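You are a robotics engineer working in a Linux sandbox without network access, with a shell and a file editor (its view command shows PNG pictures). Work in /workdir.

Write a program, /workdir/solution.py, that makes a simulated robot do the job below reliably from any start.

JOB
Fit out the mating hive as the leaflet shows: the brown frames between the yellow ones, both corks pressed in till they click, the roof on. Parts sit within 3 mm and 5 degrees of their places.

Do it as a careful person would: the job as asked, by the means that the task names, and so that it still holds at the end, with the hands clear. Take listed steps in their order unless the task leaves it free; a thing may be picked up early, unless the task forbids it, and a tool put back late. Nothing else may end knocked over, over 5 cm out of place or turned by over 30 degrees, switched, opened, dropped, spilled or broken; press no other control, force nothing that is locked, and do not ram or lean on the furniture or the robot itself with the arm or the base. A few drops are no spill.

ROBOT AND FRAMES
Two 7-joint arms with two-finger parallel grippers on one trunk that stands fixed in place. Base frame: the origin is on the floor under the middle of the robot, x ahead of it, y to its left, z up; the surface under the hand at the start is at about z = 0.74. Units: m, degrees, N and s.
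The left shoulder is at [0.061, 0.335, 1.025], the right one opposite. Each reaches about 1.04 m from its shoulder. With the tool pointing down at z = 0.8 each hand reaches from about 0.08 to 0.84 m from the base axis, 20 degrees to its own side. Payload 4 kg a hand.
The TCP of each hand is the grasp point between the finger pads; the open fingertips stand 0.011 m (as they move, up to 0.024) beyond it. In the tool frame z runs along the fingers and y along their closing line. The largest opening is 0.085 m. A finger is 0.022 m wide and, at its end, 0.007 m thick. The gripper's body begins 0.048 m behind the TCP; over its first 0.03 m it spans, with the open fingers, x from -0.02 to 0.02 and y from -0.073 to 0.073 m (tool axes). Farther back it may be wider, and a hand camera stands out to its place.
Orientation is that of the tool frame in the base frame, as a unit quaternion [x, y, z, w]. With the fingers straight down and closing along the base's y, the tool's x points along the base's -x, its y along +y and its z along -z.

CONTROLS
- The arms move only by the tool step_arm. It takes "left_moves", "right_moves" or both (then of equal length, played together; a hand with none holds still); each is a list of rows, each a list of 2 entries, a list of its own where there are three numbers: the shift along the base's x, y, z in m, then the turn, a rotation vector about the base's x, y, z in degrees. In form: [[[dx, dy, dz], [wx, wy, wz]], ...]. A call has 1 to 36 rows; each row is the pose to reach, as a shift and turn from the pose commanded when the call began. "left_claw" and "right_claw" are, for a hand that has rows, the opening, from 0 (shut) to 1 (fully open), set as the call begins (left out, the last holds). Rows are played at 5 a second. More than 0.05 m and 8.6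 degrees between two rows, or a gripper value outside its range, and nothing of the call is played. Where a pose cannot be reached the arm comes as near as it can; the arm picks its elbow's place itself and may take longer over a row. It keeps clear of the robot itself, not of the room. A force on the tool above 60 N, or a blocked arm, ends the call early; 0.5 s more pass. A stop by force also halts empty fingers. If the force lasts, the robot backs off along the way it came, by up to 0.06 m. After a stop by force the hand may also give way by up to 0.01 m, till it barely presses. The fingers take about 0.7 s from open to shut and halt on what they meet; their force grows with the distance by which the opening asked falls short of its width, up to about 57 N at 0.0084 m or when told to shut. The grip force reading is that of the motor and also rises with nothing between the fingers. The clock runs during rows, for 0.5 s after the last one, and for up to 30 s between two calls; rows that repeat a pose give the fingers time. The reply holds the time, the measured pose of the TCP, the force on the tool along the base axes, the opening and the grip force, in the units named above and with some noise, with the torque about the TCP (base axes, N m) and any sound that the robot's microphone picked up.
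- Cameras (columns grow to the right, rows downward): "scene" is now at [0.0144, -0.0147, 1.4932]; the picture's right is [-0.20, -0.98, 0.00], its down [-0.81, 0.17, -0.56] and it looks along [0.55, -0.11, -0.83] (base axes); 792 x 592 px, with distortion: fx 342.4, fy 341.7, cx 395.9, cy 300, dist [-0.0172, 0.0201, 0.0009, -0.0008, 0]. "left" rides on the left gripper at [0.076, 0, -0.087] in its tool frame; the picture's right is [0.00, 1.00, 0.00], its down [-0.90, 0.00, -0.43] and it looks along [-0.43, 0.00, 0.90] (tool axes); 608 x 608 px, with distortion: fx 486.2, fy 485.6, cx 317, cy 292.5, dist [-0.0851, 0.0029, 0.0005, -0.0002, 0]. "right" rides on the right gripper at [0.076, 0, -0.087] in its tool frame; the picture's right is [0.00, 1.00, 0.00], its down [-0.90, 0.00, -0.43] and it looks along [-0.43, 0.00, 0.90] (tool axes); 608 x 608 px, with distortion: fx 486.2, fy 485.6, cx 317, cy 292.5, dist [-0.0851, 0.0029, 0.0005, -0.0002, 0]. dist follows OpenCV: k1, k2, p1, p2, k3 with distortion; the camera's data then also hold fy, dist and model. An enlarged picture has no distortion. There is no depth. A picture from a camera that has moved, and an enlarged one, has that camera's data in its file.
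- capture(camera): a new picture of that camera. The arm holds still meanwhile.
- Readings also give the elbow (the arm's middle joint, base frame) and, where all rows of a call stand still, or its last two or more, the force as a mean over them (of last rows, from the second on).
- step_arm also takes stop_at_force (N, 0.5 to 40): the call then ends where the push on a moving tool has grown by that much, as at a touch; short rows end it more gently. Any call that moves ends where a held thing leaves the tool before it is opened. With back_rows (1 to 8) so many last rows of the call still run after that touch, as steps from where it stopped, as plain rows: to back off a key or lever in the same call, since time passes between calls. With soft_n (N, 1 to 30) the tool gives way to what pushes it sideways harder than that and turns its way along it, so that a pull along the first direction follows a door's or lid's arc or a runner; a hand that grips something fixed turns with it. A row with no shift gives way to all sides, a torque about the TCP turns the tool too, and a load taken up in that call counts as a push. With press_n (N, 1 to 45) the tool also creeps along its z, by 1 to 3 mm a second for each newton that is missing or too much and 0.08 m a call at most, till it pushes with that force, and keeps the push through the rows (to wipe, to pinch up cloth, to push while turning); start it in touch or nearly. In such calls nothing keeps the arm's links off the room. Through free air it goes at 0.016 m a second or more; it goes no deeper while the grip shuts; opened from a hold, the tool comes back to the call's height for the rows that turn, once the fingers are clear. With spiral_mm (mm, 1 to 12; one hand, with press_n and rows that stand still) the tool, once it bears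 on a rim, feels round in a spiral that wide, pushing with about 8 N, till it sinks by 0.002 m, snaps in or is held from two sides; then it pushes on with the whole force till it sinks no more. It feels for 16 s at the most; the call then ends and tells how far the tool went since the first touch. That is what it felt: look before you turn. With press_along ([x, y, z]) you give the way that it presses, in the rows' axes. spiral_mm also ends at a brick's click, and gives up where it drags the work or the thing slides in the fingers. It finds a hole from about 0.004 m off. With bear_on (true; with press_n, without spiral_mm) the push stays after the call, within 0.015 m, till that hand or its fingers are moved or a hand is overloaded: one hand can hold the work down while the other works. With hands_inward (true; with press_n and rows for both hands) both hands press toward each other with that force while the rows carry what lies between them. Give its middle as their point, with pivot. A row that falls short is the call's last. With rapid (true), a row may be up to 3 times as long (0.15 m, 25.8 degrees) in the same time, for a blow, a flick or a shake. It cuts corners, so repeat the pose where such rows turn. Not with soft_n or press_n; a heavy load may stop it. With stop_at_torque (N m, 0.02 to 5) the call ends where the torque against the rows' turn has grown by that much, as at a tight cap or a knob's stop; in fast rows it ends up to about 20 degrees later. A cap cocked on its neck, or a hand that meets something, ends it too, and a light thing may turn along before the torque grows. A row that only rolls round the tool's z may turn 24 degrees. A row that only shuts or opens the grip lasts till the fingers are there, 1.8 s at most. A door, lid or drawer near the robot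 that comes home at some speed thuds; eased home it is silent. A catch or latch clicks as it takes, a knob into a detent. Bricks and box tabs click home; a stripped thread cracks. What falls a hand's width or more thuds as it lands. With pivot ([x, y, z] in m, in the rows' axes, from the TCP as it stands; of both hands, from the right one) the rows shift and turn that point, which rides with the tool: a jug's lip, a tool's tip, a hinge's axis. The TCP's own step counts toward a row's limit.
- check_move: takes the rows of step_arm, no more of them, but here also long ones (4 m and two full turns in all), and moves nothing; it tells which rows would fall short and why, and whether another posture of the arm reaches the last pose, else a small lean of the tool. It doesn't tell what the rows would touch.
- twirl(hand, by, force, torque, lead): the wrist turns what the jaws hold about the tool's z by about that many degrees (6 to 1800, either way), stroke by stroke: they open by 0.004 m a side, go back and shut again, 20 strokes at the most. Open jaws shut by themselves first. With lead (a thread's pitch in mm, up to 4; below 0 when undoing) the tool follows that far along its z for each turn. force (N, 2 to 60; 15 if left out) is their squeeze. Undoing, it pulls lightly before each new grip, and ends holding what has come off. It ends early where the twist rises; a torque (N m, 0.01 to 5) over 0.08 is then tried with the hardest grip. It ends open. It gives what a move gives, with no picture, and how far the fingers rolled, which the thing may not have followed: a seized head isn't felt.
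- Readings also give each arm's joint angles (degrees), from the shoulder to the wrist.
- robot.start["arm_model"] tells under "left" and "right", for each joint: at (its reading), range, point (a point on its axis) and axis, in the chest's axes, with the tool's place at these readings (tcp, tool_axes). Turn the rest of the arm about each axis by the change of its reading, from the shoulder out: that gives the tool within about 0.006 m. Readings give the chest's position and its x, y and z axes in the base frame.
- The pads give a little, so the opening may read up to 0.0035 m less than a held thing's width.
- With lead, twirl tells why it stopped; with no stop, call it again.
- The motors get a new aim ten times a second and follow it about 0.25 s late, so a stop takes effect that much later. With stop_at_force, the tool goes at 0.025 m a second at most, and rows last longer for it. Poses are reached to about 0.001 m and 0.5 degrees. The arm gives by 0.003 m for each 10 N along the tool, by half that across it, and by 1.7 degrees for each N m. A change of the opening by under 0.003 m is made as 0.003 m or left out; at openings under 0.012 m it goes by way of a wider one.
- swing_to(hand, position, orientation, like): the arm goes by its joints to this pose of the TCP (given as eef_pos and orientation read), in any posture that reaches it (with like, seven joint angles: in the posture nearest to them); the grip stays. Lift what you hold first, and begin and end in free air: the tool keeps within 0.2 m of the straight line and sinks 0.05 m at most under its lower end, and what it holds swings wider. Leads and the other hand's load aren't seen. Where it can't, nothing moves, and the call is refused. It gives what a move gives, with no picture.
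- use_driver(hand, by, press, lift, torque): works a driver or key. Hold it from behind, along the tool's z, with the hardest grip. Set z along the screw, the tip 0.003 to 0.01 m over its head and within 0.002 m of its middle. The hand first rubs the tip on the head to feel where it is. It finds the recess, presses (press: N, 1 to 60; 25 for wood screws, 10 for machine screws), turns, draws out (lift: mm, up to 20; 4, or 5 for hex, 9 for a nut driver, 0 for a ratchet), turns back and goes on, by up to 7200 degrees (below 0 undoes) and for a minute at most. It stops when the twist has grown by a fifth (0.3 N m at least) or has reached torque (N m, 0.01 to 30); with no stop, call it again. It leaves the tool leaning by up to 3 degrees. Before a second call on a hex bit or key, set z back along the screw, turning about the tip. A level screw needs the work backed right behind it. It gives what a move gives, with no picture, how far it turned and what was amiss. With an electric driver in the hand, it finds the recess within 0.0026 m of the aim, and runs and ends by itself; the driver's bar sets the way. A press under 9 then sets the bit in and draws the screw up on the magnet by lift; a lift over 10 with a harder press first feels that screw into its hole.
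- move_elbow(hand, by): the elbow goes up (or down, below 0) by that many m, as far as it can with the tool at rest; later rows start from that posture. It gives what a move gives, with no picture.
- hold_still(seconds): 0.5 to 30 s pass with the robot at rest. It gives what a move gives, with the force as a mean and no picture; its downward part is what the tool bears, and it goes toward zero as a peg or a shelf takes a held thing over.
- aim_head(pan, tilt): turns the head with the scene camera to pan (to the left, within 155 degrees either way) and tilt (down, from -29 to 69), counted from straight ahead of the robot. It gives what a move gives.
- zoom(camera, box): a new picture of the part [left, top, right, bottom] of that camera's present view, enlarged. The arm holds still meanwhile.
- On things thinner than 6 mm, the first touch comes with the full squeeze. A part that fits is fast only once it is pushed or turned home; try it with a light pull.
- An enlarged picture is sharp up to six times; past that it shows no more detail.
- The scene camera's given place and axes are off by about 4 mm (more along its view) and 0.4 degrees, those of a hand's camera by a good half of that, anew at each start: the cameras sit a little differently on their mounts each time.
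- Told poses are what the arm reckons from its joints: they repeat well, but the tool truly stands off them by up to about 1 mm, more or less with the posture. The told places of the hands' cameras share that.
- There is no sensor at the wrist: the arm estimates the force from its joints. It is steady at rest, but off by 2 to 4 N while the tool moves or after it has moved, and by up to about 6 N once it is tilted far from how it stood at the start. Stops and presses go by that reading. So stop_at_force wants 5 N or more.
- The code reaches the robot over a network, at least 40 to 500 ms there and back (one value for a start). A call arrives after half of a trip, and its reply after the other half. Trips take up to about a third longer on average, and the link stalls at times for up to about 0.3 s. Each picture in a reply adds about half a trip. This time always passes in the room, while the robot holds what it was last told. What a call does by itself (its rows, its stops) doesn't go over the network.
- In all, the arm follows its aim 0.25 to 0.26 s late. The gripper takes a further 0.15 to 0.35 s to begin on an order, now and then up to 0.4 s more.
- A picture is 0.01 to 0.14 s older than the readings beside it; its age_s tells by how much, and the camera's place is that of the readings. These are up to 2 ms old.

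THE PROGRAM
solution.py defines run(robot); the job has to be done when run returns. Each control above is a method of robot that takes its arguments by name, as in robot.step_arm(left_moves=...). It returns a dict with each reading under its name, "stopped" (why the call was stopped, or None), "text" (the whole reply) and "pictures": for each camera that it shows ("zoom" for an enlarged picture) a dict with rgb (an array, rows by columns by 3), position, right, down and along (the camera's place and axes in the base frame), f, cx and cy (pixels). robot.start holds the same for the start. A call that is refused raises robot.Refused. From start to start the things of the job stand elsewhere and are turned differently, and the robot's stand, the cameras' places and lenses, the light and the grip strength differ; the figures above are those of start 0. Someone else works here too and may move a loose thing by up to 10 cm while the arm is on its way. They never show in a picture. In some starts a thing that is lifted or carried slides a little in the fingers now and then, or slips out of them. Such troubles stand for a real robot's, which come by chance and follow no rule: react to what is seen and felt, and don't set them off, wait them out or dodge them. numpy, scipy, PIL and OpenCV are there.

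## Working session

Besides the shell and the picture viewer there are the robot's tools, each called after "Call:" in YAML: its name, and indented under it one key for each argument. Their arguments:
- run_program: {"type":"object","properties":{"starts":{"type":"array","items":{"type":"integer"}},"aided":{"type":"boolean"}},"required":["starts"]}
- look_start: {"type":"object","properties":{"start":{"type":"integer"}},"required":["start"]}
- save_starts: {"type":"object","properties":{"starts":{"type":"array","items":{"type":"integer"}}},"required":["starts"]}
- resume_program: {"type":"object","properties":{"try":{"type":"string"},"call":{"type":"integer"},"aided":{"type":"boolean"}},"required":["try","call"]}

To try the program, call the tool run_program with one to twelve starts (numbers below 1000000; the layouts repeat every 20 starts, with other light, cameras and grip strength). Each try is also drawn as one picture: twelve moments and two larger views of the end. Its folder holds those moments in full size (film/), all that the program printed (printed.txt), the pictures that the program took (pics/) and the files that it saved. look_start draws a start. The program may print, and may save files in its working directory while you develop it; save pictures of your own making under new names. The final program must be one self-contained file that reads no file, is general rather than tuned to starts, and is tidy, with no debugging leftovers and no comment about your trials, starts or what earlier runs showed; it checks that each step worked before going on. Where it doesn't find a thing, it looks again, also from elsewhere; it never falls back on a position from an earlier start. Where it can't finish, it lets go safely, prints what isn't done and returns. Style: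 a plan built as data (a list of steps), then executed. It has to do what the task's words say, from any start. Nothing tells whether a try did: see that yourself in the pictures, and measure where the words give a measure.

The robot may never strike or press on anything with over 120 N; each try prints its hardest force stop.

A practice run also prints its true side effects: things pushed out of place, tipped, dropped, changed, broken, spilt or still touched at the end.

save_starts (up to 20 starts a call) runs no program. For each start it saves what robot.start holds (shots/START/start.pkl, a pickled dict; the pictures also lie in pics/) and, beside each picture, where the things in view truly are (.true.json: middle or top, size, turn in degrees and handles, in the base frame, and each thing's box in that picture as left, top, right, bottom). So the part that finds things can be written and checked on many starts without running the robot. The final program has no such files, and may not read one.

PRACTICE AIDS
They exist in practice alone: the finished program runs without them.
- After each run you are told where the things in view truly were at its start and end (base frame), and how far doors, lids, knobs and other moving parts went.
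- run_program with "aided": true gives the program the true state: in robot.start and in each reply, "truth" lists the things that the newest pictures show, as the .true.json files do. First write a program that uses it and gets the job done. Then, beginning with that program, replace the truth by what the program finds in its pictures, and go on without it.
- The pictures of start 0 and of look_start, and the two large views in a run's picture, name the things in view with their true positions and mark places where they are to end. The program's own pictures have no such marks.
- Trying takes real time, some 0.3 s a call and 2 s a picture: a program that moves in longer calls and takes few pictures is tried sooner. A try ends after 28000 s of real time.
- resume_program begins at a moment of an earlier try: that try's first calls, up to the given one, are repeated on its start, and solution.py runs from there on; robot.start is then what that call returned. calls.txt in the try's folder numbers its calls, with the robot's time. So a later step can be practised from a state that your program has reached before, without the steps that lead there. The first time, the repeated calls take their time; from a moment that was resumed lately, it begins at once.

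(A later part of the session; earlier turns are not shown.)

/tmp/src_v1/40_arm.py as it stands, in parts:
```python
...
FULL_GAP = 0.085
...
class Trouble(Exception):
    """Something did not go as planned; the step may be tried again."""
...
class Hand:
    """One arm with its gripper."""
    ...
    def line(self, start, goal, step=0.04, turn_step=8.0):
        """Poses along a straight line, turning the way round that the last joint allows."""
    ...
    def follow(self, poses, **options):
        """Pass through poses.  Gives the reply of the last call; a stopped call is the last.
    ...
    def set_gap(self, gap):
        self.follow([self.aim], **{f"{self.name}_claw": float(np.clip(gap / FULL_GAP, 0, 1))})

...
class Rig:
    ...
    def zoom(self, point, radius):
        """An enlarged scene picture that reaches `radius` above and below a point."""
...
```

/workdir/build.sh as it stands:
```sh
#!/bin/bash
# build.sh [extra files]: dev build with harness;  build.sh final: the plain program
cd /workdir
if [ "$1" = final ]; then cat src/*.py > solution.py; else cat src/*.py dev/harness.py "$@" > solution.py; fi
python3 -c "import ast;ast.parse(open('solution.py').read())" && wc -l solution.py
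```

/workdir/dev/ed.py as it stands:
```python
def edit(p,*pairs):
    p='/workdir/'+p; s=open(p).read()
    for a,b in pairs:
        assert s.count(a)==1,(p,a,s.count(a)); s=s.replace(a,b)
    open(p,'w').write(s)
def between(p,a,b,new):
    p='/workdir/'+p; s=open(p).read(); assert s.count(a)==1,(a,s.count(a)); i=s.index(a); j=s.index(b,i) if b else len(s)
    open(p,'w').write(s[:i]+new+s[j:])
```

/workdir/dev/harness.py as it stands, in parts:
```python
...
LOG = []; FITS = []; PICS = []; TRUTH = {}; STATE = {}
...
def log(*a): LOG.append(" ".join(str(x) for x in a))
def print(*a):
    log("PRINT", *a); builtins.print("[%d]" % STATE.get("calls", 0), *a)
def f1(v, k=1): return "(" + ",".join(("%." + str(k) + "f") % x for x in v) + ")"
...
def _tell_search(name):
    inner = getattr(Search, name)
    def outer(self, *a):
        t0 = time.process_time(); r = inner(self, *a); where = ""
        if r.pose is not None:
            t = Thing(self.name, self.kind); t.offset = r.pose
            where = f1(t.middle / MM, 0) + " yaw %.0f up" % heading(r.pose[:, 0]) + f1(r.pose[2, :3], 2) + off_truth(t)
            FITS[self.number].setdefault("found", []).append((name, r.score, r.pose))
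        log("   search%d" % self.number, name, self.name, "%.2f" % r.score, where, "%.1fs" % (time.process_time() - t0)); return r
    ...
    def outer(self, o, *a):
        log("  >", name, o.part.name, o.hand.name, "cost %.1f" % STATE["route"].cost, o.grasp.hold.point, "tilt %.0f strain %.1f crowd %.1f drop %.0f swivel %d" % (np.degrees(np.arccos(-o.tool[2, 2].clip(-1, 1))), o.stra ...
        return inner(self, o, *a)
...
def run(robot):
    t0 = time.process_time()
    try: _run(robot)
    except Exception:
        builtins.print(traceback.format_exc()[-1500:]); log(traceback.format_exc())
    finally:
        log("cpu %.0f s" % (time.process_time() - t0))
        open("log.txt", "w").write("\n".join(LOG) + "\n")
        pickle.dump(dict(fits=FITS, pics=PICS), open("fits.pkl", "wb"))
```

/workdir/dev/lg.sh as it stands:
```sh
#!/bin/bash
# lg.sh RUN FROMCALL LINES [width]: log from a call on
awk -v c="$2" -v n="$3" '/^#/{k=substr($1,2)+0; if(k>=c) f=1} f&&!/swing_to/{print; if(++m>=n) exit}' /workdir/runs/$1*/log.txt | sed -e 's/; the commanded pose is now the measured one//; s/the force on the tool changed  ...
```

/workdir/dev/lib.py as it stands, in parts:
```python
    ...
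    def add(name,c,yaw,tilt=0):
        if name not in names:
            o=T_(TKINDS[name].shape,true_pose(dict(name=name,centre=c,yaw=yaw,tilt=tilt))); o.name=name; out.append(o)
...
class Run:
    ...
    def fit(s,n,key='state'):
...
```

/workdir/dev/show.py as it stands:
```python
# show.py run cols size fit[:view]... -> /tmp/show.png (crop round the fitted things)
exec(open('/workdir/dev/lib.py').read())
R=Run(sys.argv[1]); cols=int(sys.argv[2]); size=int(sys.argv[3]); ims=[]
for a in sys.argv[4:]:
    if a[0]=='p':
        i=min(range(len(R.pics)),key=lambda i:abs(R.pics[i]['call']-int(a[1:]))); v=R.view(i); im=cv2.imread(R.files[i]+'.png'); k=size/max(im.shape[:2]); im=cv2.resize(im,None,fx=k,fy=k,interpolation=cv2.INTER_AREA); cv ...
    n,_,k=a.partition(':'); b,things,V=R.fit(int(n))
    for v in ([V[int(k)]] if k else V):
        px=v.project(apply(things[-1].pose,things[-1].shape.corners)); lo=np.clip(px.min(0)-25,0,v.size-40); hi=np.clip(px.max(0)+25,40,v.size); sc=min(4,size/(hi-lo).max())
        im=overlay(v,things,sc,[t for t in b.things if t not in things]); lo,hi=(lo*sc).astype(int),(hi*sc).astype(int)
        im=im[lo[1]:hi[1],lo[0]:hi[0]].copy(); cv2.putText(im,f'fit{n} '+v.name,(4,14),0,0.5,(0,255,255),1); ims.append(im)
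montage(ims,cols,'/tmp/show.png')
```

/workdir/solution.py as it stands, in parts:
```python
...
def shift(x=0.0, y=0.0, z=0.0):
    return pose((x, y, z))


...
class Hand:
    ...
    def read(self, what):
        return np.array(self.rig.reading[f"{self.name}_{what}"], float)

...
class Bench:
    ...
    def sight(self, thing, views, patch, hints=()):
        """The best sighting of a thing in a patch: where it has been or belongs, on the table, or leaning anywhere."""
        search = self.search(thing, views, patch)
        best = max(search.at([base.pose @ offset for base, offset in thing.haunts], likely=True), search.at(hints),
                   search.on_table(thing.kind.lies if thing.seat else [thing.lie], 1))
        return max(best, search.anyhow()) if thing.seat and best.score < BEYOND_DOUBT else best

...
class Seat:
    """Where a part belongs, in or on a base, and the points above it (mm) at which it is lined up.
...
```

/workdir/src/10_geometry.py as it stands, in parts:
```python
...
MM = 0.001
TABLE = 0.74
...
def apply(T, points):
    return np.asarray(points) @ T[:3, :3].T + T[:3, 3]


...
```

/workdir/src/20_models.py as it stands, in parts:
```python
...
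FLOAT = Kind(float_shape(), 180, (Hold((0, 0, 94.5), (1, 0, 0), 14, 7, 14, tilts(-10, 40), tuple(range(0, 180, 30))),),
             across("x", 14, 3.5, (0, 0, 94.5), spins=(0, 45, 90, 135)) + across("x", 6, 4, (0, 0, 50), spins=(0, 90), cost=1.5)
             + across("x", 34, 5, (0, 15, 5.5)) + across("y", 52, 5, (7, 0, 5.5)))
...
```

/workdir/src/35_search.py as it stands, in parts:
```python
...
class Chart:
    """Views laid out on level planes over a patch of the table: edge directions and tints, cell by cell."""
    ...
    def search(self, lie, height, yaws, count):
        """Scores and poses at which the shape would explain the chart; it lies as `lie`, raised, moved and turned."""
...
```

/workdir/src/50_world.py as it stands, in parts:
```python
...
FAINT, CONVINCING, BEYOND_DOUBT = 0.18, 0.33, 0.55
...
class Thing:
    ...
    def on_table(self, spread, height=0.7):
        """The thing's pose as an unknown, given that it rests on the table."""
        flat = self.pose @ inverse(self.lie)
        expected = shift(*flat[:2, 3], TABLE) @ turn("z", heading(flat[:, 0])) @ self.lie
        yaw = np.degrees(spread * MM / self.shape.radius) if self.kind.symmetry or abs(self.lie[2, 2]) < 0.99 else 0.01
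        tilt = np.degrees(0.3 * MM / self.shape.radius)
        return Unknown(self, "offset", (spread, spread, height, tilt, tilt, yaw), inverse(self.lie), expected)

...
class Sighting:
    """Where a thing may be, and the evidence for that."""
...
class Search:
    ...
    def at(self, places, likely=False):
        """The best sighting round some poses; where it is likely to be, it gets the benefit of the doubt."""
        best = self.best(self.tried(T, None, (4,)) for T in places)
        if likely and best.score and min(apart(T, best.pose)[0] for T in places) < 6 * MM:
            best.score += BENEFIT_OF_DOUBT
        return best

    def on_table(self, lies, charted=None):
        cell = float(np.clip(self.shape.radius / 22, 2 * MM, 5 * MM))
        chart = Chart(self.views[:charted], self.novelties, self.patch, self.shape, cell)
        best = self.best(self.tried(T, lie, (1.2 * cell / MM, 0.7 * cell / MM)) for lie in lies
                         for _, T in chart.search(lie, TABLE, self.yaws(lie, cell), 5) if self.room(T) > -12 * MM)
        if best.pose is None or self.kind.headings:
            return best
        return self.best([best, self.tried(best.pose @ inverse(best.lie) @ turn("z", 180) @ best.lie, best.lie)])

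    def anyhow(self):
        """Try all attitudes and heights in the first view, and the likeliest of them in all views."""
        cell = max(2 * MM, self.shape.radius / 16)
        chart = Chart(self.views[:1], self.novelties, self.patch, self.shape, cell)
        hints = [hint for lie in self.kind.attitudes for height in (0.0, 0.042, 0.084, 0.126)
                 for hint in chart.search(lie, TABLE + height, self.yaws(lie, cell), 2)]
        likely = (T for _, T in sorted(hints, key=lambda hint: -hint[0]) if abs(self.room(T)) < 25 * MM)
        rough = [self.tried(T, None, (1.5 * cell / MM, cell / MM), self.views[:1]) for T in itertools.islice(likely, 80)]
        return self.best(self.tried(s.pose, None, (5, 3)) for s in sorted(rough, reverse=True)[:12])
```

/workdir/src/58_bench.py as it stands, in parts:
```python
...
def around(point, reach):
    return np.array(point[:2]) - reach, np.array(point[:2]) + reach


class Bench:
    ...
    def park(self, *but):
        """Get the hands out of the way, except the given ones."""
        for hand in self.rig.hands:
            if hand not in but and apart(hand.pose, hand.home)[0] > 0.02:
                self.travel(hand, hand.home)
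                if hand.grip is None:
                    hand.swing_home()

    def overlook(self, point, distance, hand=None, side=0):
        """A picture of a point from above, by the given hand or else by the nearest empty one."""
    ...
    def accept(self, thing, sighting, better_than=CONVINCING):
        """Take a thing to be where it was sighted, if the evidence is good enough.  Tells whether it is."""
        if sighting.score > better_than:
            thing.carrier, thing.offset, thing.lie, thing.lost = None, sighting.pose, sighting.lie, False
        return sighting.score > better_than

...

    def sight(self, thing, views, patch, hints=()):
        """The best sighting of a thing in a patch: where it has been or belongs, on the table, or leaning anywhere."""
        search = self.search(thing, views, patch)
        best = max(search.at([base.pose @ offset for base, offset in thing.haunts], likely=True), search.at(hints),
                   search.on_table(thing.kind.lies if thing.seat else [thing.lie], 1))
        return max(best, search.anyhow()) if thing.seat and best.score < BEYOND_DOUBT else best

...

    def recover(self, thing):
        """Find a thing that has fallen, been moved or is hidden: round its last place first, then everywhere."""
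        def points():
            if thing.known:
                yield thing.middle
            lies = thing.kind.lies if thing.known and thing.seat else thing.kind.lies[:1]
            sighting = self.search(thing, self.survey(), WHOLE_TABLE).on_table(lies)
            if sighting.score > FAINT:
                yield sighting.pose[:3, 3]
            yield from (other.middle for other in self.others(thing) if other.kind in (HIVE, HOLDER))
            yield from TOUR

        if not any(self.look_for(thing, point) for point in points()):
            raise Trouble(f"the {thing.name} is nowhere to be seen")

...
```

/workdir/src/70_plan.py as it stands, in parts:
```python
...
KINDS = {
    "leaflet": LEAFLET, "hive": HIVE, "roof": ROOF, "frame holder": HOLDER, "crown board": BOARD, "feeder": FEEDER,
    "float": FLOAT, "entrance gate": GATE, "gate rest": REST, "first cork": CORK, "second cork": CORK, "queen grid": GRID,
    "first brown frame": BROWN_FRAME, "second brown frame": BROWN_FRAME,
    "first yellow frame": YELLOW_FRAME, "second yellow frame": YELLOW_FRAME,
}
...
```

Call:
run_program:
  starts: [4,5,7,8,10,19]
  aided: true

```text
start 4: the program ran to its end; ended at 601 s after 276 calls; force stops 0; side effects: none; picture: runs/012_start4/film.png
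truly, at the start (base frame, m): mating hive middle [0.516, 0.011, 0.802], turned -92.0 degrees; foundation frame middle [0.624, 0.28, 0.811], turned -105.0 degrees; comb frame middle [0.649, 0.377, 0.811], turned -105.0 degrees; comb frame middle [0.637, 0.329, 0.811], turned -105.0 degrees; foundation frame middle [0.611, 0.232, 0.811], turned -105.0 degrees; queen grid middle [0.601, 0.192, 0.807], turned -105.0 degrees; syrup feeder middle [0.408, 0.302, 0.79], turned -9.0 degrees; feeder float middle [0.375, 0.404, 0.791], turned -83.0 degrees; entrance gate middle [0.343, 0.069, 0.745], turned -99.0 degrees; crown board middle [0.6, -0.387, 0.752], turned -90.0 degrees; hive roof middle [0.401, -0.297, 0.781], turned -98.0 degrees; feed hole cork middle [0.342, -0.027, 0.751], turned 35.0 degrees; feed hole cork middle [0.341, -0.107, 0.751], turned 119.0 degrees; frame holder middle [0.626, 0.29, 0.802], turned -105.0 degrees; gate rest middle [0.36, 0.165, 0.753], turned -90.0 degrees
truly, at the end (base frame, m): mating hive middle [0.516, 0.011, 0.802], turned -92.0 degrees; foundation frame middle [0.534, 0.094, 0.811], turned -92.0 degrees; comb frame middle [0.533, 0.059, 0.811], turned -92.0 degrees; comb frame middle [0.533, 0.023, 0.811], turned -92.0 degrees; foundation frame middle [0.531, -0.013, 0.811], turned -92.0 degrees; queen grid middle [0.531, -0.037, 0.807], turned -92.0 degrees; syrup feeder middle [0.53, -0.068, 0.802], turned -91.0 degrees; feeder float middle [0.53, -0.066, 0.807], turned -91.0 degrees; entrance gate middle [0.448, 0.043, 0.783], turned -92.0 degrees; crown board middle [0.6, -0.387, 0.752], turned -90.0 degrees; hive roof middle [0.401, -0.297, 0.781], turned -98.0 degrees; feed hole cork middle [0.342, -0.027, 0.751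], turned 35.0 degrees; feed hole cork middle [0.341, -0.107, 0.751], turned 119.0 degrees; bee smoker middle [0.87, -0.537, 0.856], turned -160.0 degrees
[268] crown board: the right hand was stopped on its way up (stopped in row 6 (right hand): the held thing left the tool; the commanded pose is now the measured one)
st(fitter, step.part, lambda: fitter.advance(things[step.part]), 1)
    ~~~~~~~^^^^^^^^^^^^^^^^^^^^^^^^^^^^^^^^^^^^^^^^^^^^^^^^^^^^^^^^^^^^^^^^^
  File "solution.py", line 2196, in persist
    action()
    ~~~~~~^^
  File "solution.py", line 2222, in <lambda>
    persist(fitter, step.part, lambda: fitter.advance(things[step.part]), 1)
                                       ~~~~~~~~~~~~~~^^^^^^^^^^^^^^^^^^^
  File "solution.py", line 2310, in advance
    log("=====", part.name, "cpu %.0f" % time.process_time()); _advance(self, part)
                                                               ~~~~~~~~^^^^^^^^^^^^
  File "solution.py", line 1862, in advance
    self.bench.recover(lost[0])
    ~~~~~~~~~~~~~~~~~~^^^^^^^^^
  File "solution.py", line 1751, in recover
    if not any(self.look_for(thing, point) for point in points()):
           ~~~^^^^^^^^^^^^^^^^^^^^^^^^^^^^^^^^^^^^^^^^^^^^^^^^^^^
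  File "solution.py", line 1751, in <genexpr>
    if not any(self.look_for(thing, point) for point in points()):
               ~~~~~~~~~~~~~^^^^^^^^^^^^^^
  File "solution.py", line 1732, in look_for
    sighting = self.sight(thing, views, around(point, 0.2))
  File "solution.py", line 1722, in sight
    best = max(search.at([base.pose @ offset for base, offset in thing.haunts], likely=True), search.at(hints),
               ~~~~~~~~~^^^^^^^^^^^^^^^^^^^^^^^^^^^^^^^^^^^^^^^^^^^^^^^^^^^^^^^^^^^^^^^^^^^^
TypeError: _tell_search.<locals>.outer() got an unexpected keyword argument 'likely'

start 5: the program ran to its end; ended at 717 s after 357 calls; force stops 0; side effects: none; picture: runs/012_start5/film.png
truly, at the start (base frame, m): mating hive middle [0.557, 0.032, 0.802], turned -98.0 degrees; foundation frame middle [0.585, 0.351, 0.811], turned -90.0 degrees; comb frame middle [0.585, 0.451, 0.811], turned -90.0 degrees; comb frame middle [0.585, 0.401, 0.811], turned -90.0 degrees; foundation frame middle [0.585, 0.301, 0.811], turned -90.0 degrees; queen grid middle [0.585, 0.259, 0.807], turned -90.0 degrees; syrup feeder middle [0.42, 0.408, 0.79], turned 97.0 degrees; feeder float middle [0.713, 0.208, 0.791], turned 166.0 degrees; entrance gate middle [0.31, 0.216, 0.745], turned -146.0 degrees; crown board middle [0.639, -0.245, 0.752], turned 72.0 degrees; hive roof middle [0.42, -0.305, 0.781], turned -89.0 degrees; feed hole cork middle [0.339, 0.107, 0.751], turned -113.0 degrees; feed hole cork middle [0.408, 0.029, 0.751], turned -128.0 degrees; frame holder middle [0.585, 0.361, 0.802], turned -90.0 degrees; gate rest middle [0.41, 0.215, 0.753], turned -90.0 degrees; leaflet middle [0.887, 0.066, 0.873], turned -93.0 degrees
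truly, at the end (base frame, m): mating hive middle [0.558, 0.033, 0.802], turned -98.0 degrees; syrup feeder middle [0.563, -0.048, 0.802], turned -99.0 degrees; feeder float middle [0.562, -0.048, 0.807], turned 82.0 degrees; entrance gate middle [0.494, 0.072, 0.783], turned -98.0 degrees; crown board middle [0.574, 0.03, 0.876], turned -98.0 degrees; hive roof middle [0.42, -0.305, 0.781], turned -89.0 degrees; feed hole cork middle [0.585, 0.108, 0.876], turned -151.0 degrees; feed hole cork middle [0.408, 0.029, 0.751], turned -130.0 degrees; gate rest middle [0.41, 0.215, 0.753], turned -90.0 degrees
[267] crown board: it lies elsewhere than was thought
[350] second cork: the right hand was stopped on its way up (stopped in row 7 (right hand): the held thing left the tool; the commanded pose is now the measured one)
st(fitter, step.part, lambda: fitter.advance(things[step.part]), 1)
    ~~~~~~~^^^^^^^^^^^^^^^^^^^^^^^^^^^^^^^^^^^^^^^^^^^^^^^^^^^^^^^^^^^^^^^^^
  File "solution.py", line 2196, in persist
    action()
    ~~~~~~^^
  File "solution.py", line 2222, in <lambda>
    persist(fitter, step.part, lambda: fitter.advance(things[step.part]), 1)
                                       ~~~~~~~~~~~~~~^^^^^^^^^^^^^^^^^^^
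  File "solution.py", line 2310, in advance
    log("=====", part.name, "cpu %.0f" % time.process_time()); _advance(self, part)
                                                               ~~~~~~~~^^^^^^^^^^^^
  File "solution.py", line 1862, in advance
    self.bench.recover(lost[0])
    ~~~~~~~~~~~~~~~~~~^^^^^^^^^
  File "solution.py", line 1751, in recover
    if not any(self.look_for(thing, point) for point in points()):
           ~~~^^^^^^^^^^^^^^^^^^^^^^^^^^^^^^^^^^^^^^^^^^^^^^^^^^^
  File "solution.py", line 1751, in <genexpr>
    if not any(self.look_for(thing, point) for point in points()):
               ~~~~~~~~~~~~~^^^^^^^^^^^^^^
  File "solution.py", line 1732, in look_for
    sighting = self.sight(thing, views, around(point, 0.2))
  File "solution.py", line 1722, in sight
    best = max(search.at([base.pose @ offset for base, offset in thing.haunts], likely=True), search.at(hints),
               ~~~~~~~~~^^^^^^^^^^^^^^^^^^^^^^^^^^^^^^^^^^^^^^^^^^^^^^^^^^^^^^^^^^^^^^^^^^^^
TypeError: _tell_search.<locals>.outer() got an unexpected keyword argument 'likely'

start 7: the program ran to its end; ended at 621 s after 288 calls; force stops 0; side effects: none; picture: runs/012_start7/film.png
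truly, at the start (base frame, m): mating hive middle [0.506, -0.145, 0.802], turned -89.0 degrees; foundation frame middle [0.621, 0.143, 0.811], turned -80.0 degrees; comb frame middle [0.604, 0.242, 0.811], turned -80.0 degrees; comb frame middle [0.612, 0.193, 0.811], turned -80.0 degrees; foundation frame middle [0.629, 0.094, 0.811], turned -80.0 degrees; queen grid middle [0.636, 0.053, 0.807], turned -80.0 degrees; syrup feeder middle [0.462, 0.222, 0.79], turned 18.0 degrees; feeder float middle [0.302, 0.188, 0.791], turned 113.0 degrees; entrance gate middle [0.337, 0.302, 0.745], turned 134.0 degrees; crown board middle [0.666, -0.476, 0.752], turned -72.0 degrees; hive roof middle [0.359, -0.441, 0.781], turned -90.0 degrees; feed hole cork middle [0.367, -0.05, 0.751], turned -65.0 degrees; feed hole cork middle [0.365, -0.169, 0.751], turned -86.0 degrees; gate rest middle [0.36, 0.065, 0.753], turned -90.0 degrees; frame holder middle [0.619, 0.153, 0.802], turned -80.0 degrees
truly, at the end (base frame, m): mating hive middle [0.506, -0.145, 0.802], turned -90.0 degrees; foundation frame middle [0.522, -0.061, 0.811], turned -90.0 degrees; comb frame middle [0.522, -0.097, 0.811], turned -90.0 degrees; comb frame middle [0.522, -0.133, 0.811], turned -90.0 degrees; foundation frame middle [0.523, -0.168, 0.811], turned -90.0 degrees; queen grid middle [0.522, -0.191, 0.807], turned -90.0 degrees; syrup feeder middle [0.523, -0.222, 0.802], turned -89.0 degrees; feeder float middle [0.523, -0.22, 0.807], turned 91.0 degrees; entrance gate middle [0.437, -0.115, 0.783], turned -90.0 degrees; crown board middle [0.668, -0.477, 0.752], turned -72.0 degrees; hive roof middle [0.359, -0.441, 0.781], turned -90.0 degrees; feed hole cork middle [0.367, -0.05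, 0.751], turned -65.0 degrees; feed hole cork middle [0.365, -0.169, 0.751], turned -86.0 degrees; bee smoker middle [0.87, -0.638, 0.856], turned -160.0 degrees
[280] crown board: the right hand was stopped on its way up (stopped in row 7 (right hand): the held thing left the tool; the commanded pose is now the measured one)
st(fitter, step.part, lambda: fitter.advance(things[step.part]), 1)
    ~~~~~~~^^^^^^^^^^^^^^^^^^^^^^^^^^^^^^^^^^^^^^^^^^^^^^^^^^^^^^^^^^^^^^^^^
  File "solution.py", line 2196, in persist
    action()
    ~~~~~~^^
  File "solution.py", line 2222, in <lambda>
    persist(fitter, step.part, lambda: fitter.advance(things[step.part]), 1)
                                       ~~~~~~~~~~~~~~^^^^^^^^^^^^^^^^^^^
  File "solution.py", line 2310, in advance
    log("=====", part.name, "cpu %.0f" % time.process_time()); _advance(self, part)
                                                               ~~~~~~~~^^^^^^^^^^^^
  File "solution.py", line 1862, in advance
    self.bench.recover(lost[0])
    ~~~~~~~~~~~~~~~~~~^^^^^^^^^
  File "solution.py", line 1751, in recover
    if not any(self.look_for(thing, point) for point in points()):
           ~~~^^^^^^^^^^^^^^^^^^^^^^^^^^^^^^^^^^^^^^^^^^^^^^^^^^^
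  File "solution.py", line 1751, in <genexpr>
    if not any(self.look_for(thing, point) for point in points()):
               ~~~~~~~~~~~~~^^^^^^^^^^^^^^
  File "solution.py", line 1732, in look_for
    sighting = self.sight(thing, views, around(point, 0.2))
  File "solution.py", line 1722, in sight
    best = max(search.at([base.pose @ offset for base, offset in thing.haunts], likely=True), search.at(hints),
               ~~~~~~~~~^^^^^^^^^^^^^^^^^^^^^^^^^^^^^^^^^^^^^^^^^^^^^^^^^^^^^^^^^^^^^^^^^^^^
TypeError: _tell_search.<locals>.outer() got an unexpected keyword argument 'likely'

start 8: the program ran to its end; ended at 361 s after 157 calls; force stops 0; side effects: none; picture: runs/012_start8/film.png
truly, at the start (base frame, m): mating hive middle [0.511, -0.135, 0.802], turned -78.0 degrees; foundation frame middle [0.57, 0.157, 0.811], turned -84.0 degrees; comb frame middle [0.56, 0.257, 0.811], turned -84.0 degrees; comb frame middle [0.565, 0.207, 0.811], turned -84.0 degrees; foundation frame middle [0.575, 0.107, 0.811], turned -84.0 degrees; queen grid middle [0.579, 0.066, 0.807], turned -84.0 degrees; syrup feeder middle [0.562, 0.349, 0.79], turned 85.0 degrees; feeder float middle [0.372, 0.39, 0.791], turned -172.0 degrees; entrance gate middle [0.423, 0.249, 0.745], turned -106.0 degrees; crown board middle [0.617, -0.484, 0.752], turned 81.0 degrees; hive roof middle [0.366, -0.465, 0.781], turned 86.0 degrees; feed hole cork middle [0.314, -0.165, 0.751], turned -179.0 degrees; feed hole cork middle [0.34, -0.248, 0.751], turned 20.0 degrees; frame holder middle [0.569, 0.167, 0.802], turned -84.0 degrees; gate rest middle [0.36, 0.065, 0.753], turned -90.0 degrees
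truly, at the end (base frame, m): mating hive middle [0.511, -0.135, 0.802], turned -78.0 degrees; foundation frame middle [0.57, 0.157, 0.811], turned -84.0 degrees; comb frame middle [0.56, 0.257, 0.811], turned -84.0 degrees; comb frame middle [0.565, 0.207, 0.811], turned -84.0 degrees; foundation frame middle [0.575, 0.107, 0.811], turned -84.0 degrees; queen grid middle [0.536, -0.177, 0.807], turned 102.0 degrees; syrup feeder middle [0.544, -0.209, 0.802], turned 102.0 degrees; feeder float middle [0.47, 0.187, 0.763], turned 149.0 degrees; entrance gate middle [0.438, -0.121, 0.783], turned -78.0 degrees; crown board middle [0.617, -0.484, 0.752], turned 81.0 degrees; hive roof middle [0.366, -0.465, 0.781], turned 86.0 degrees; feed hole cork middle [0.314, -0.165, 0.751], turned -179.0 degrees; feed hole cork middle [0.34, -0.248, 0.751], turned 20.0 degrees; frame holder middle [0.569, 0.167, 0.802], turned -84.0 degrees; gate rest middle [0.36, 0.065, 0.753], turned -90.0 degrees
[150] float: the left hand did not get where it should (stopped in row 14 (left hand): the held thing left the tool; the commanded pose is now the measured one)
st(fitter, step.part, lambda: fitter.advance(things[step.part]), 1)
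    ~~~~~~~^^^^^^^^^^^^^^^^^^^^^^^^^^^^^^^^^^^^^^^^^^^^^^^^^^^^^^^^^^^^^^^^^
  File "solution.py", line 2196, in persist
    action()
    ~~~~~~^^
  File "solution.py", line 2222, in <lambda>
    persist(fitter, step.part, lambda: fitter.advance(things[step.part]), 1)
                                       ~~~~~~~~~~~~~~^^^^^^^^^^^^^^^^^^^
  File "solution.py", line 2310, in advance
    log("=====", part.name, "cpu %.0f" % time.process_time()); _advance(self, part)
                                                               ~~~~~~~~^^^^^^^^^^^^
  File "solution.py", line 1862, in advance
    self.bench.recover(lost[0])
    ~~~~~~~~~~~~~~~~~~^^^^^^^^^
  File "solution.py", line 1751, in recover
    if not any(self.look_for(thing, point) for point in points()):
           ~~~^^^^^^^^^^^^^^^^^^^^^^^^^^^^^^^^^^^^^^^^^^^^^^^^^^^
  File "solution.py", line 1751, in <genexpr>
    if not any(self.look_for(thing, point) for point in points()):
               ~~~~~~~~~~~~~^^^^^^^^^^^^^^
  File "solution.py", line 1732, in look_for
    sighting = self.sight(thing, views, around(point, 0.2))
  File "solution.py", line 1722, in sight
    best = max(search.at([base.pose @ offset for base, offset in thing.haunts], likely=True), search.at(hints),
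               ~~~~~~~~~^^^^^^^^^^^^^^^^^^^^^^^^^^^^^^^^^^^^^^^^^^^^^^^^^^^^^^^^^^^^^^^^^^^^
TypeError: _tell_search.<locals>.outer() got an unexpected keyword argument 'likely'

start 10: the program ran to its end; ended at 299 s after 132 calls; force stops 0; side effects: none; picture: runs/012_start10/film.png
truly, at the start (base frame, m): mating hive middle [0.563, -0.069, 0.802], turned -90.0 degrees; foundation frame middle [0.688, 0.199, 0.811], turned -80.0 degrees; comb frame middle [0.671, 0.298, 0.811], turned -80.0 degrees; comb frame middle [0.68, 0.248, 0.811], turned -80.0 degrees; foundation frame middle [0.697, 0.15, 0.811], turned -80.0 degrees; queen grid middle [0.704, 0.109, 0.807], turned -80.0 degrees; syrup feeder middle [0.458, 0.222, 0.79], turned -66.0 degrees; feeder float middle [0.414, 0.03, 0.791], turned -43.0 degrees; entrance gate middle [0.753, -0.08, 0.745], turned 104.0 degrees; crown board middle [0.864, -0.345, 0.752], turned 167.0 degrees; hive roof middle [0.46, -0.352, 0.781], turned -90.0 degrees; feed hole cork middle [0.42, -0.066, 0.751], turned 131.0 degrees; feed hole cork middle [0.403, -0.154, 0.751], turned -99.0 degrees; gate rest middle [0.46, 0.115, 0.753], turned -90.0 degrees; frame holder middle [0.686, 0.209, 0.802], turned -80.0 degrees
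truly, at the end (base frame, m): mating hive middle [0.563, -0.069, 0.802], turned -90.0 degrees; foundation frame middle [0.688, 0.199, 0.811], turned -80.0 degrees; comb frame middle [0.671, 0.298, 0.811], turned -80.0 degrees; comb frame middle [0.68, 0.248, 0.811], turned -80.0 degrees; foundation frame middle [0.697, 0.15, 0.811], turned -80.0 degrees; queen grid middle [0.578, -0.116, 0.807], turned -90.0 degrees; syrup feeder middle [0.458, 0.222, 0.79], turned -65.0 degrees; feeder float middle [0.414, 0.03, 0.791], turned -43.0 degrees; entrance gate middle [0.495, -0.039, 0.783], turned -90.0 degrees; crown board middle [0.864, -0.345, 0.752], turned 167.0 degrees; hive roof middle [0.46, -0.352, 0.781], turned -90.0 degrees; feed hole cork middle [0.42, -0.066, 0.751], turned 131.0 degrees; feed hole cork middle [0.403, -0.154, 0.751], turned -99.0 degrees; gate rest middle [0.46, 0.115, 0.753], turned -90.0 degrees; frame holder middle [0.686, 0.209, 0.802], turned -80.0 degrees
[124] feeder: the left hand was stopped on its way up (stopped in row 7 (left hand): the held thing left the tool; the commanded pose is now the measured one)
st(fitter, step.part, lambda: fitter.advance(things[step.part]), 1)
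    ~~~~~~~^^^^^^^^^^^^^^^^^^^^^^^^^^^^^^^^^^^^^^^^^^^^^^^^^^^^^^^^^^^^^^^^^
  File "solution.py", line 2196, in persist
    action()
    ~~~~~~^^
  File "solution.py", line 2222, in <lambda>
    persist(fitter, step.part, lambda: fitter.advance(things[step.part]), 1)
                                       ~~~~~~~~~~~~~~^^^^^^^^^^^^^^^^^^^
  File "solution.py", line 2310, in advance
    log("=====", part.name, "cpu %.0f" % time.process_time()); _advance(self, part)
                                                               ~~~~~~~~^^^^^^^^^^^^
  File "solution.py", line 1862, in advance
    self.bench.recover(lost[0])
    ~~~~~~~~~~~~~~~~~~^^^^^^^^^
  File "solution.py", line 1751, in recover
    if not any(self.look_for(thing, point) for point in points()):
           ~~~^^^^^^^^^^^^^^^^^^^^^^^^^^^^^^^^^^^^^^^^^^^^^^^^^^^
  File "solution.py", line 1751, in <genexpr>
    if not any(self.look_for(thing, point) for point in points()):
               ~~~~~~~~~~~~~^^^^^^^^^^^^^^
  File "solution.py", line 1732, in look_for
    sighting = self.sight(thing, views, around(point, 0.2))
  File "solution.py", line 1722, in sight
    best = max(search.at([base.pose @ offset for base, offset in thing.haunts], likely=True), search.at(hints),
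               ~~~~~~~~~^^^^^^^^^^^^^^^^^^^^^^^^^^^^^^^^^^^^^^^^^^^^^^^^^^^^^^^^^^^^^^^^^^^^
TypeError: _tell_search.<locals>.outer() got an unexpected keyword argument 'likely'

start 19: the program ran to its end; ended at 934 s after 435 calls; force stops 0; side effects: none; picture: runs/012_start19/film.png
truly, at the start (base frame, m): mating hive middle [0.616, 0.089, 0.802], turned -89.0 degrees; foundation frame middle [0.678, 0.353, 0.811], turned -65.0 degrees; comb frame middle [0.636, 0.444, 0.811], turned -65.0 degrees; comb frame middle [0.657, 0.398, 0.811], turned -65.0 degrees; foundation frame middle [0.698, 0.307, 0.811], turned -65.0 degrees; queen grid middle [0.716, 0.269, 0.807], turned -65.0 degrees; syrup feeder middle [0.464, 0.404, 0.79], turned 154.0 degrees; feeder float middle [0.733, 0.585, 0.791], turned 75.0 degrees; crown board middle [0.725, -0.21, 0.752], turned -90.0 degrees; hive roof middle [0.53, -0.233, 0.781], turned -85.0 degrees; feed hole cork middle [0.463, 0.163, 0.751], turned 57.0 degrees; feed hole cork middle [0.484, 0.054, 0.751], turned -105.0 degrees; gate rest middle [0.51, 0.265, 0.753], turned -90.0 degrees; frame holder middle [0.673, 0.362, 0.802], turned -65.0 degrees
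truly, at the end (base frame, m): mating hive middle [0.583, 0.1, 0.802], turned -89.0 degrees; syrup feeder middle [0.6, 0.022, 0.802], turned -89.0 degrees; entrance gate middle [0.514, 0.129, 0.783], turned -89.0 degrees; crown board middle [0.599, 0.101, 0.876], turned -90.0 degrees; hive roof middle [0.599, 0.1, 0.895], turned -89.0 degrees; feed hole cork middle [0.6, 0.022, 0.876], turned 147.0 degrees; feed hole cork middle [0.599, 0.18, 0.876], turned 125.0 degrees
[407] roof: it lies elsewhere than was thought
[435] The hive is fitted out.
```

```bash
cd /workdir && export OMP_NUM_THREADS=1 OPENBLAS_NUM_THREADS=1 && python3 - <<'EOF'
exec(open('dev/ed.py').read())
edit('dev/harness.py',
("    def outer(self, *a):\n        t0 = time.process_time(); r = inner(self, *a); where","    def outer(self, *a, **k):\n        t0 = time.process_time(); r = inner(self, *a, **k); where"),
("builtins.print(traceback.format_exc()[-1500:])","builtins.print('CRASH', traceback.format_exc()[-200:])"),
('''log("PRINT", *a); builtins.print("[%d]" % STATE.get("calls", 0), *a)''','''log("PRINT", *a); builtins.print("[%d]" % STATE.get("calls", 0), " ".join(a).split("stopped in row")[0][:90], "slip" * ("left the tool" in a[0]))'''))
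EOF
./build.sh; cat > /tmp/t.py <<'EOF'
exec(open('/workdir/dev/lib.py').read())
exec(open('/workdir/dev/harness.py').read()); STATE['calls']=0
R=Run('012_start8'); n=len(R.fits)-1; b,th,V=R.fit(n); p=th[0]; p.lost=True; T={t.name:t for t in b.things}
p.seat=Seat(T['feeder'],shift(z=0.003),()); p.haunts=[(T['feeder'],shift(z=0.003))]
s=b.sight(p,V,R.fits[n]['patch']); builtins.print('\n'.join(LOG))
EOF
python3 /tmp/t.py 2>&1 | tail | cut -c1-200; python3 -m pyflakes solution.py 2>&1 | head
```

```text
2339 solution.py
   search0 at float 0.00  0.1s
   search0 at float 0.00  0.0s
   search0 on_table float 0.00  2.7s
   search0 anyhow float 0.20 (470,-58,836) yaw -168 up(0.17,0.17,-0.97) 20.9s
python3.13: No module named pyflakes
```

```bash
cd /workdir && export OMP_NUM_THREADS=1 OPENBLAS_NUM_THREADS=1 && python3 dev/show.py 012_start8 2 700 p153 p157 2>&1 | tail -3; dev/lg.sh 012_start8 146 10; python3 - <<'EOF'
exec(open('/workdir/dev/lib.py').read())
R=Run('012_start8'); print([t for t in R.pics[-1]['truth'] or [] if 'float' in t['name']], [t for t in R.pics[-2]['truth'] if 'float' in t['name']], R.fits[-1]['patch'])
EOF
```

```text
#147 t338 L n16 d(-8.9,-1.7,-23.4) force=8.0 at(378,391,850) err(-0.0,-0.3,-0.3) 0.2deg F(0,1,2) gap27.9
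#148 t339 L n1 d(0.0,0.0,0.0) claw=0.0 at(378,391,850) err(0.1,-0.2,-0.0) 0.2deg F(0,1,2) gap13.9
#149 t341 L n7 d(0.0,0.0,40.0)  at(378,391,890) err(-0.1,0.3,0.4) 0.2deg F(0,1,-1) gap13.9
===== float cpu 42
  > put float left cost 0.9 (0, 0, 94.5) tilt 20 strain 0.5 crowd 0.4 drop 0 swivel 0
#150 t345 L n21 d(166.0,-592.3,99.8)  at(474,47,1010) err(-70.0,248.4,20.0) 39.1deg F(0,-0,-0) gap0.0 j(42,30,34,80,-36,82,-66) STOP row 14 (left hand): the held thing le
PRINT float: the left hand did not get where it should (row 14 (left hand): the held thing left the tool)
===== float cpu 42
#151 t349 L n17 d(-193.6,502.9,110.0)  at(280,550,1120) err(-0.5,0.3,0.2) 0.2deg F(0,-0,-1) gap0.0 j(16,-3,59,95,3,87,22)
#154 t357 L n17 d(232.5,-537.4,6.2)  at(512,12,1126) err(-0.4,0.0,-0.2) 0.3deg F(1,-0,0) gap0.0 j(28,25,-13,61,6,82,-4)
[{'name': 'feeder float', 'centre': [0.47, 0.187, 0.763], 'size': [0.034, 0.052, 0.102], 'yaw': 149.0, 'tilt': 95, 'foot_top_z': [0.733, 0.793]}] [{'name': 'feeder float', 'centre': [0.47, 0.187, 0.763], 'size': [0.034, 0.052, 0.102], 'yaw': 149.0, 'tilt': 95, 'foot_top_z': [0.733, 0.793]}] (array([ 0.27065248, -0.15845719]), array([0.67065248, 0.24154281]))
```

View /tmp/show.png

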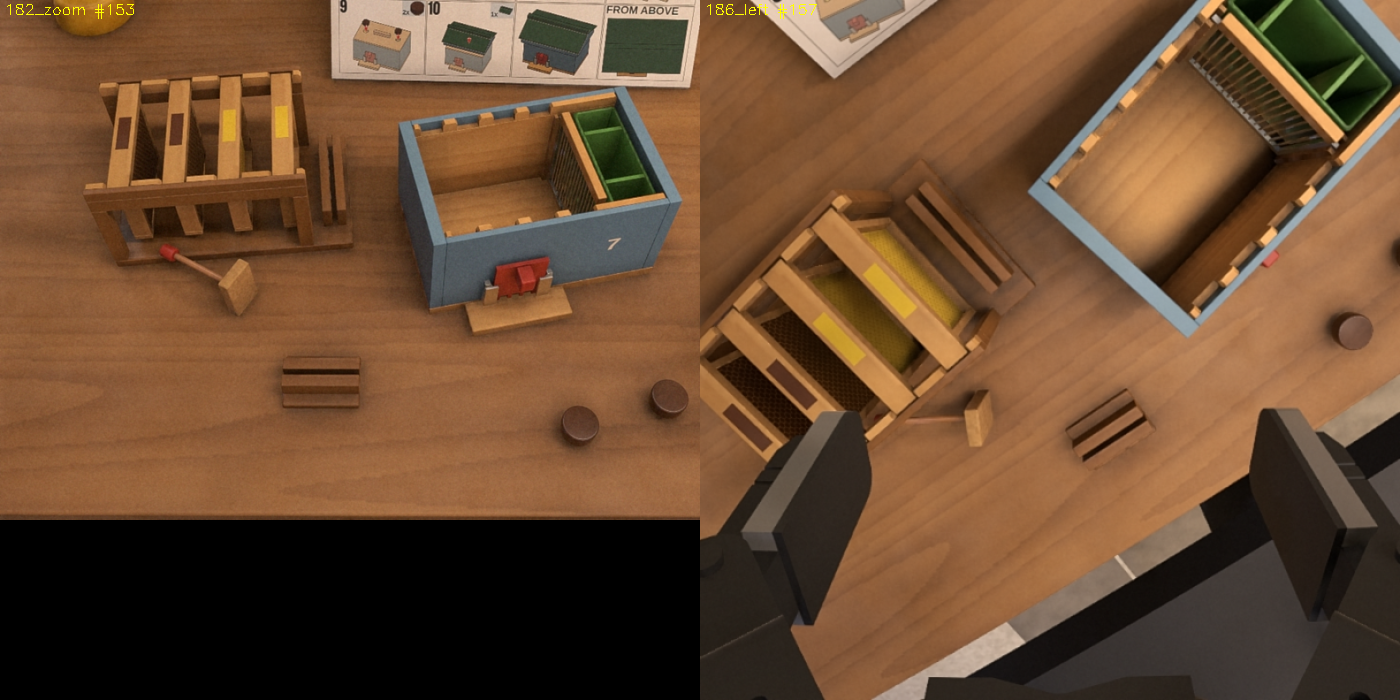

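```bash
cd /workdir && export OMP_NUM_THREADS=1 OPENBLAS_NUM_THREADS=1 && cat > /tmp/t.py <<'EOF'
exec(open('/workdir/dev/lib.py').read())
exec(open('/workdir/dev/harness.py').read()); STATE['calls']=0
R=Run('012_start8'); n=len(R.fits)-1; b,th,V=R.fit(n); p=th[0]; p.lost=True; T={t.name:t for t in b.things}
p.seat=Seat(T['feeder'],shift(z=0.003),()); p.haunts=[(T['feeder'],shift(z=0.003))]
s=b.search(p,V[::-1],R.fits[n]['patch']); s.on_table(FLOAT.lies,1); s.anyhow(); builtins.print('\n'.join(LOG)); builtins.print([(-l[2,:3]).round(2) for l in FLOAT.lies])
for k,K in KINDS.items(): builtins.print(k,len(K.lies),len(K.attitudes) if K.holds else '',end='; ')
EOF
python3 /tmp/t.py 2>&1 | tail | cut -c1-600
```

```text
   search0 on_table float 0.00  2.5s
   search0 anyhow float 0.55 (470,188,762) yaw -31 up(-0.00,-1.00,-0.07) 18.9s
[array([-0., -0., -1.]), array([ 0.99, -0.  ,  0.11]), array([-0.  , -0.98,  0.2 ]), array([ 0.54, -0.8 ,  0.26]), array([-0.54, -0.8 ,  0.26]), array([ 0., -0.,  1.])]
leaflet 5 ; hive 6 198; roof 7 108; frame holder 6 197; crown board 4 110; feeder 4 110; float 6 109; entrance gate 5 199; gate rest 4 ; first cork 4 19; second cork 4 19; queen grid 5 110; first brown frame 4 108; second brown frame 4 108; first yellow frame 4 108; second yellow frame 4 108; 
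```

```bash
cd /workdir && export OMP_NUM_THREADS=1 OPENBLAS_NUM_THREADS=1 && python3 - <<'EOF'
exec(open('dev/ed.py').read())
edit('src/50_world.py',
 ("    def on_table(self, lies, charted=None):\n","    def on_table(self, lies, charted=None):\n        \"\"\"Try some lies all over the patch, in the given views or else in all of them.\"\"\"\n"),
 ("Chart(self.views[:charted], self","Chart(charted or self.views, self"),
 ('''    def anyhow(self):
        """Try all attitudes and heights in the first view, and the likeliest of them in all views."""''',
  '''    def anyhow(self, view):
        """Try all attitudes and heights in one view, and the likeliest of them in all views."""'''),
 ("Chart(self.views[:1], self","Chart([view], self"),
 ("cell / MM), self.views[:1]) for","cell / MM), [view]) for"))
between('src/58_bench.py','    def sight(self','    def recover(self','''    def sight(self, thing, views, fresh, patch, hints=()):
        """The best sighting of a thing in a patch: where it has been or belongs, on the table, or leaning anywhere."""
        def sightings():
            yield max(search.at([base.pose @ offset for base, offset in thing.haunts], likely=True), search.at(hints),
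                      *(search.on_table(thing.kind.lies if thing.seat else [thing.lie], [view]) for view in fresh))
            if thing.seat:
                yield from (search.anyhow(view) for view in fresh)

        search, best = self.search(thing, views, patch), Sighting()
        for sighting in sightings():
            best = max(best, sighting)
            if best.score > BEYOND_DOUBT:
                break
        return best

    def look_for(self, thing, point):
        """Look for a thing round a point, and then closely at what may be it.  Tells whether it is found."""
        point = np.array([*point[:2], TABLE + 0.04])
        self.park()
        views = [self.rig.zoom(point, 0.25), self.overlook(point, 0.46)]
        sighting = self.sight(thing, views, views, around(point, 0.2))
        if sighting.score < FAINT:
            return False
        middle = apply(sighting.pose, thing.shape.middle)
        views.append(self.overlook(middle, 0.26 + thing.shape.radius / 2, side=70))
        return self.accept(thing, self.sight(thing, views, views[-1:], around(middle, 0.04), [sighting.pose]))

''')
EOF
cat > dev/drop.py <<'EOF'


# ===== dev only: let go of parts on the way, to practise recovery =====
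DROP_P = 0.5; DROPPED = set()
_move = Hand.move
def move(self, *goals, step=0.04):
    if "rng" not in STATE: STATE["rng"] = np.random.default_rng(int(time.time() * 1000) % 2 ** 32)
    rng = STATE["rng"]
    if self.grip and len(goals) == 3 and self.grip.part.name not in DROPPED:
        if rng.random() < DROP_P:
            DROPPED.add(self.grip.part.name)
            stops = [self.aim, *goals]
            poses = [T for a, b in zip(stops, stops[1:]) for T in self.line(a, b, step)]
            k = int(rng.integers(1, max(2, len(poses) - 1)))
            if not self.follow(poses[:k])["stopped"]:
                self.follow(poses[k:k + 3] or [self.aim], **{self.name + "_claw": min(1.0, (self.gap + 0.015) / FULL_GAP)})
                self.set_gap(self.gap); self.follow([self.aim] * 4); self.set_gap(0.0)
            raise Trouble("DEV DROP")
    return _move(self, *goals, step=step)
Hand.move = move
EOF
./build.sh dev/drop.py; cat > /tmp/t.py <<'EOF'
exec(open('/workdir/dev/lib.py').read())
exec(open('/workdir/dev/harness.py').read()); STATE['calls']=0
R=Run('012_start8'); n=len(R.fits)-1; b,th,V=R.fit(n); p=th[0]; p.lost=True; T={t.name:t for t in b.things}
p.seat=Seat(T['feeder'],shift(z=0.003),()); p.haunts=[(T['feeder'],shift(z=0.003))]
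s=b.sight(p,V[::-1],V[::-1],R.fits[n]['patch']); builtins.print('\n'.join(LOG))
EOF
python3 /tmp/t.py 2>&1 | tail | cut -c1-200
```

```text
2367 solution.py
   search0 at float 0.00  0.1s
   search0 at float 0.00  0.0s
   search0 on_table float 0.00  2.5s
   search0 on_table float 0.00  2.5s
   search0 anyhow float 0.55 (470,188,762) yaw -31 up(-0.00,-1.00,-0.07) 18.8s
   search0 anyhow float 0.20 (470,-58,836) yaw -168 up(0.17,0.17,-0.97) 20.1s
```

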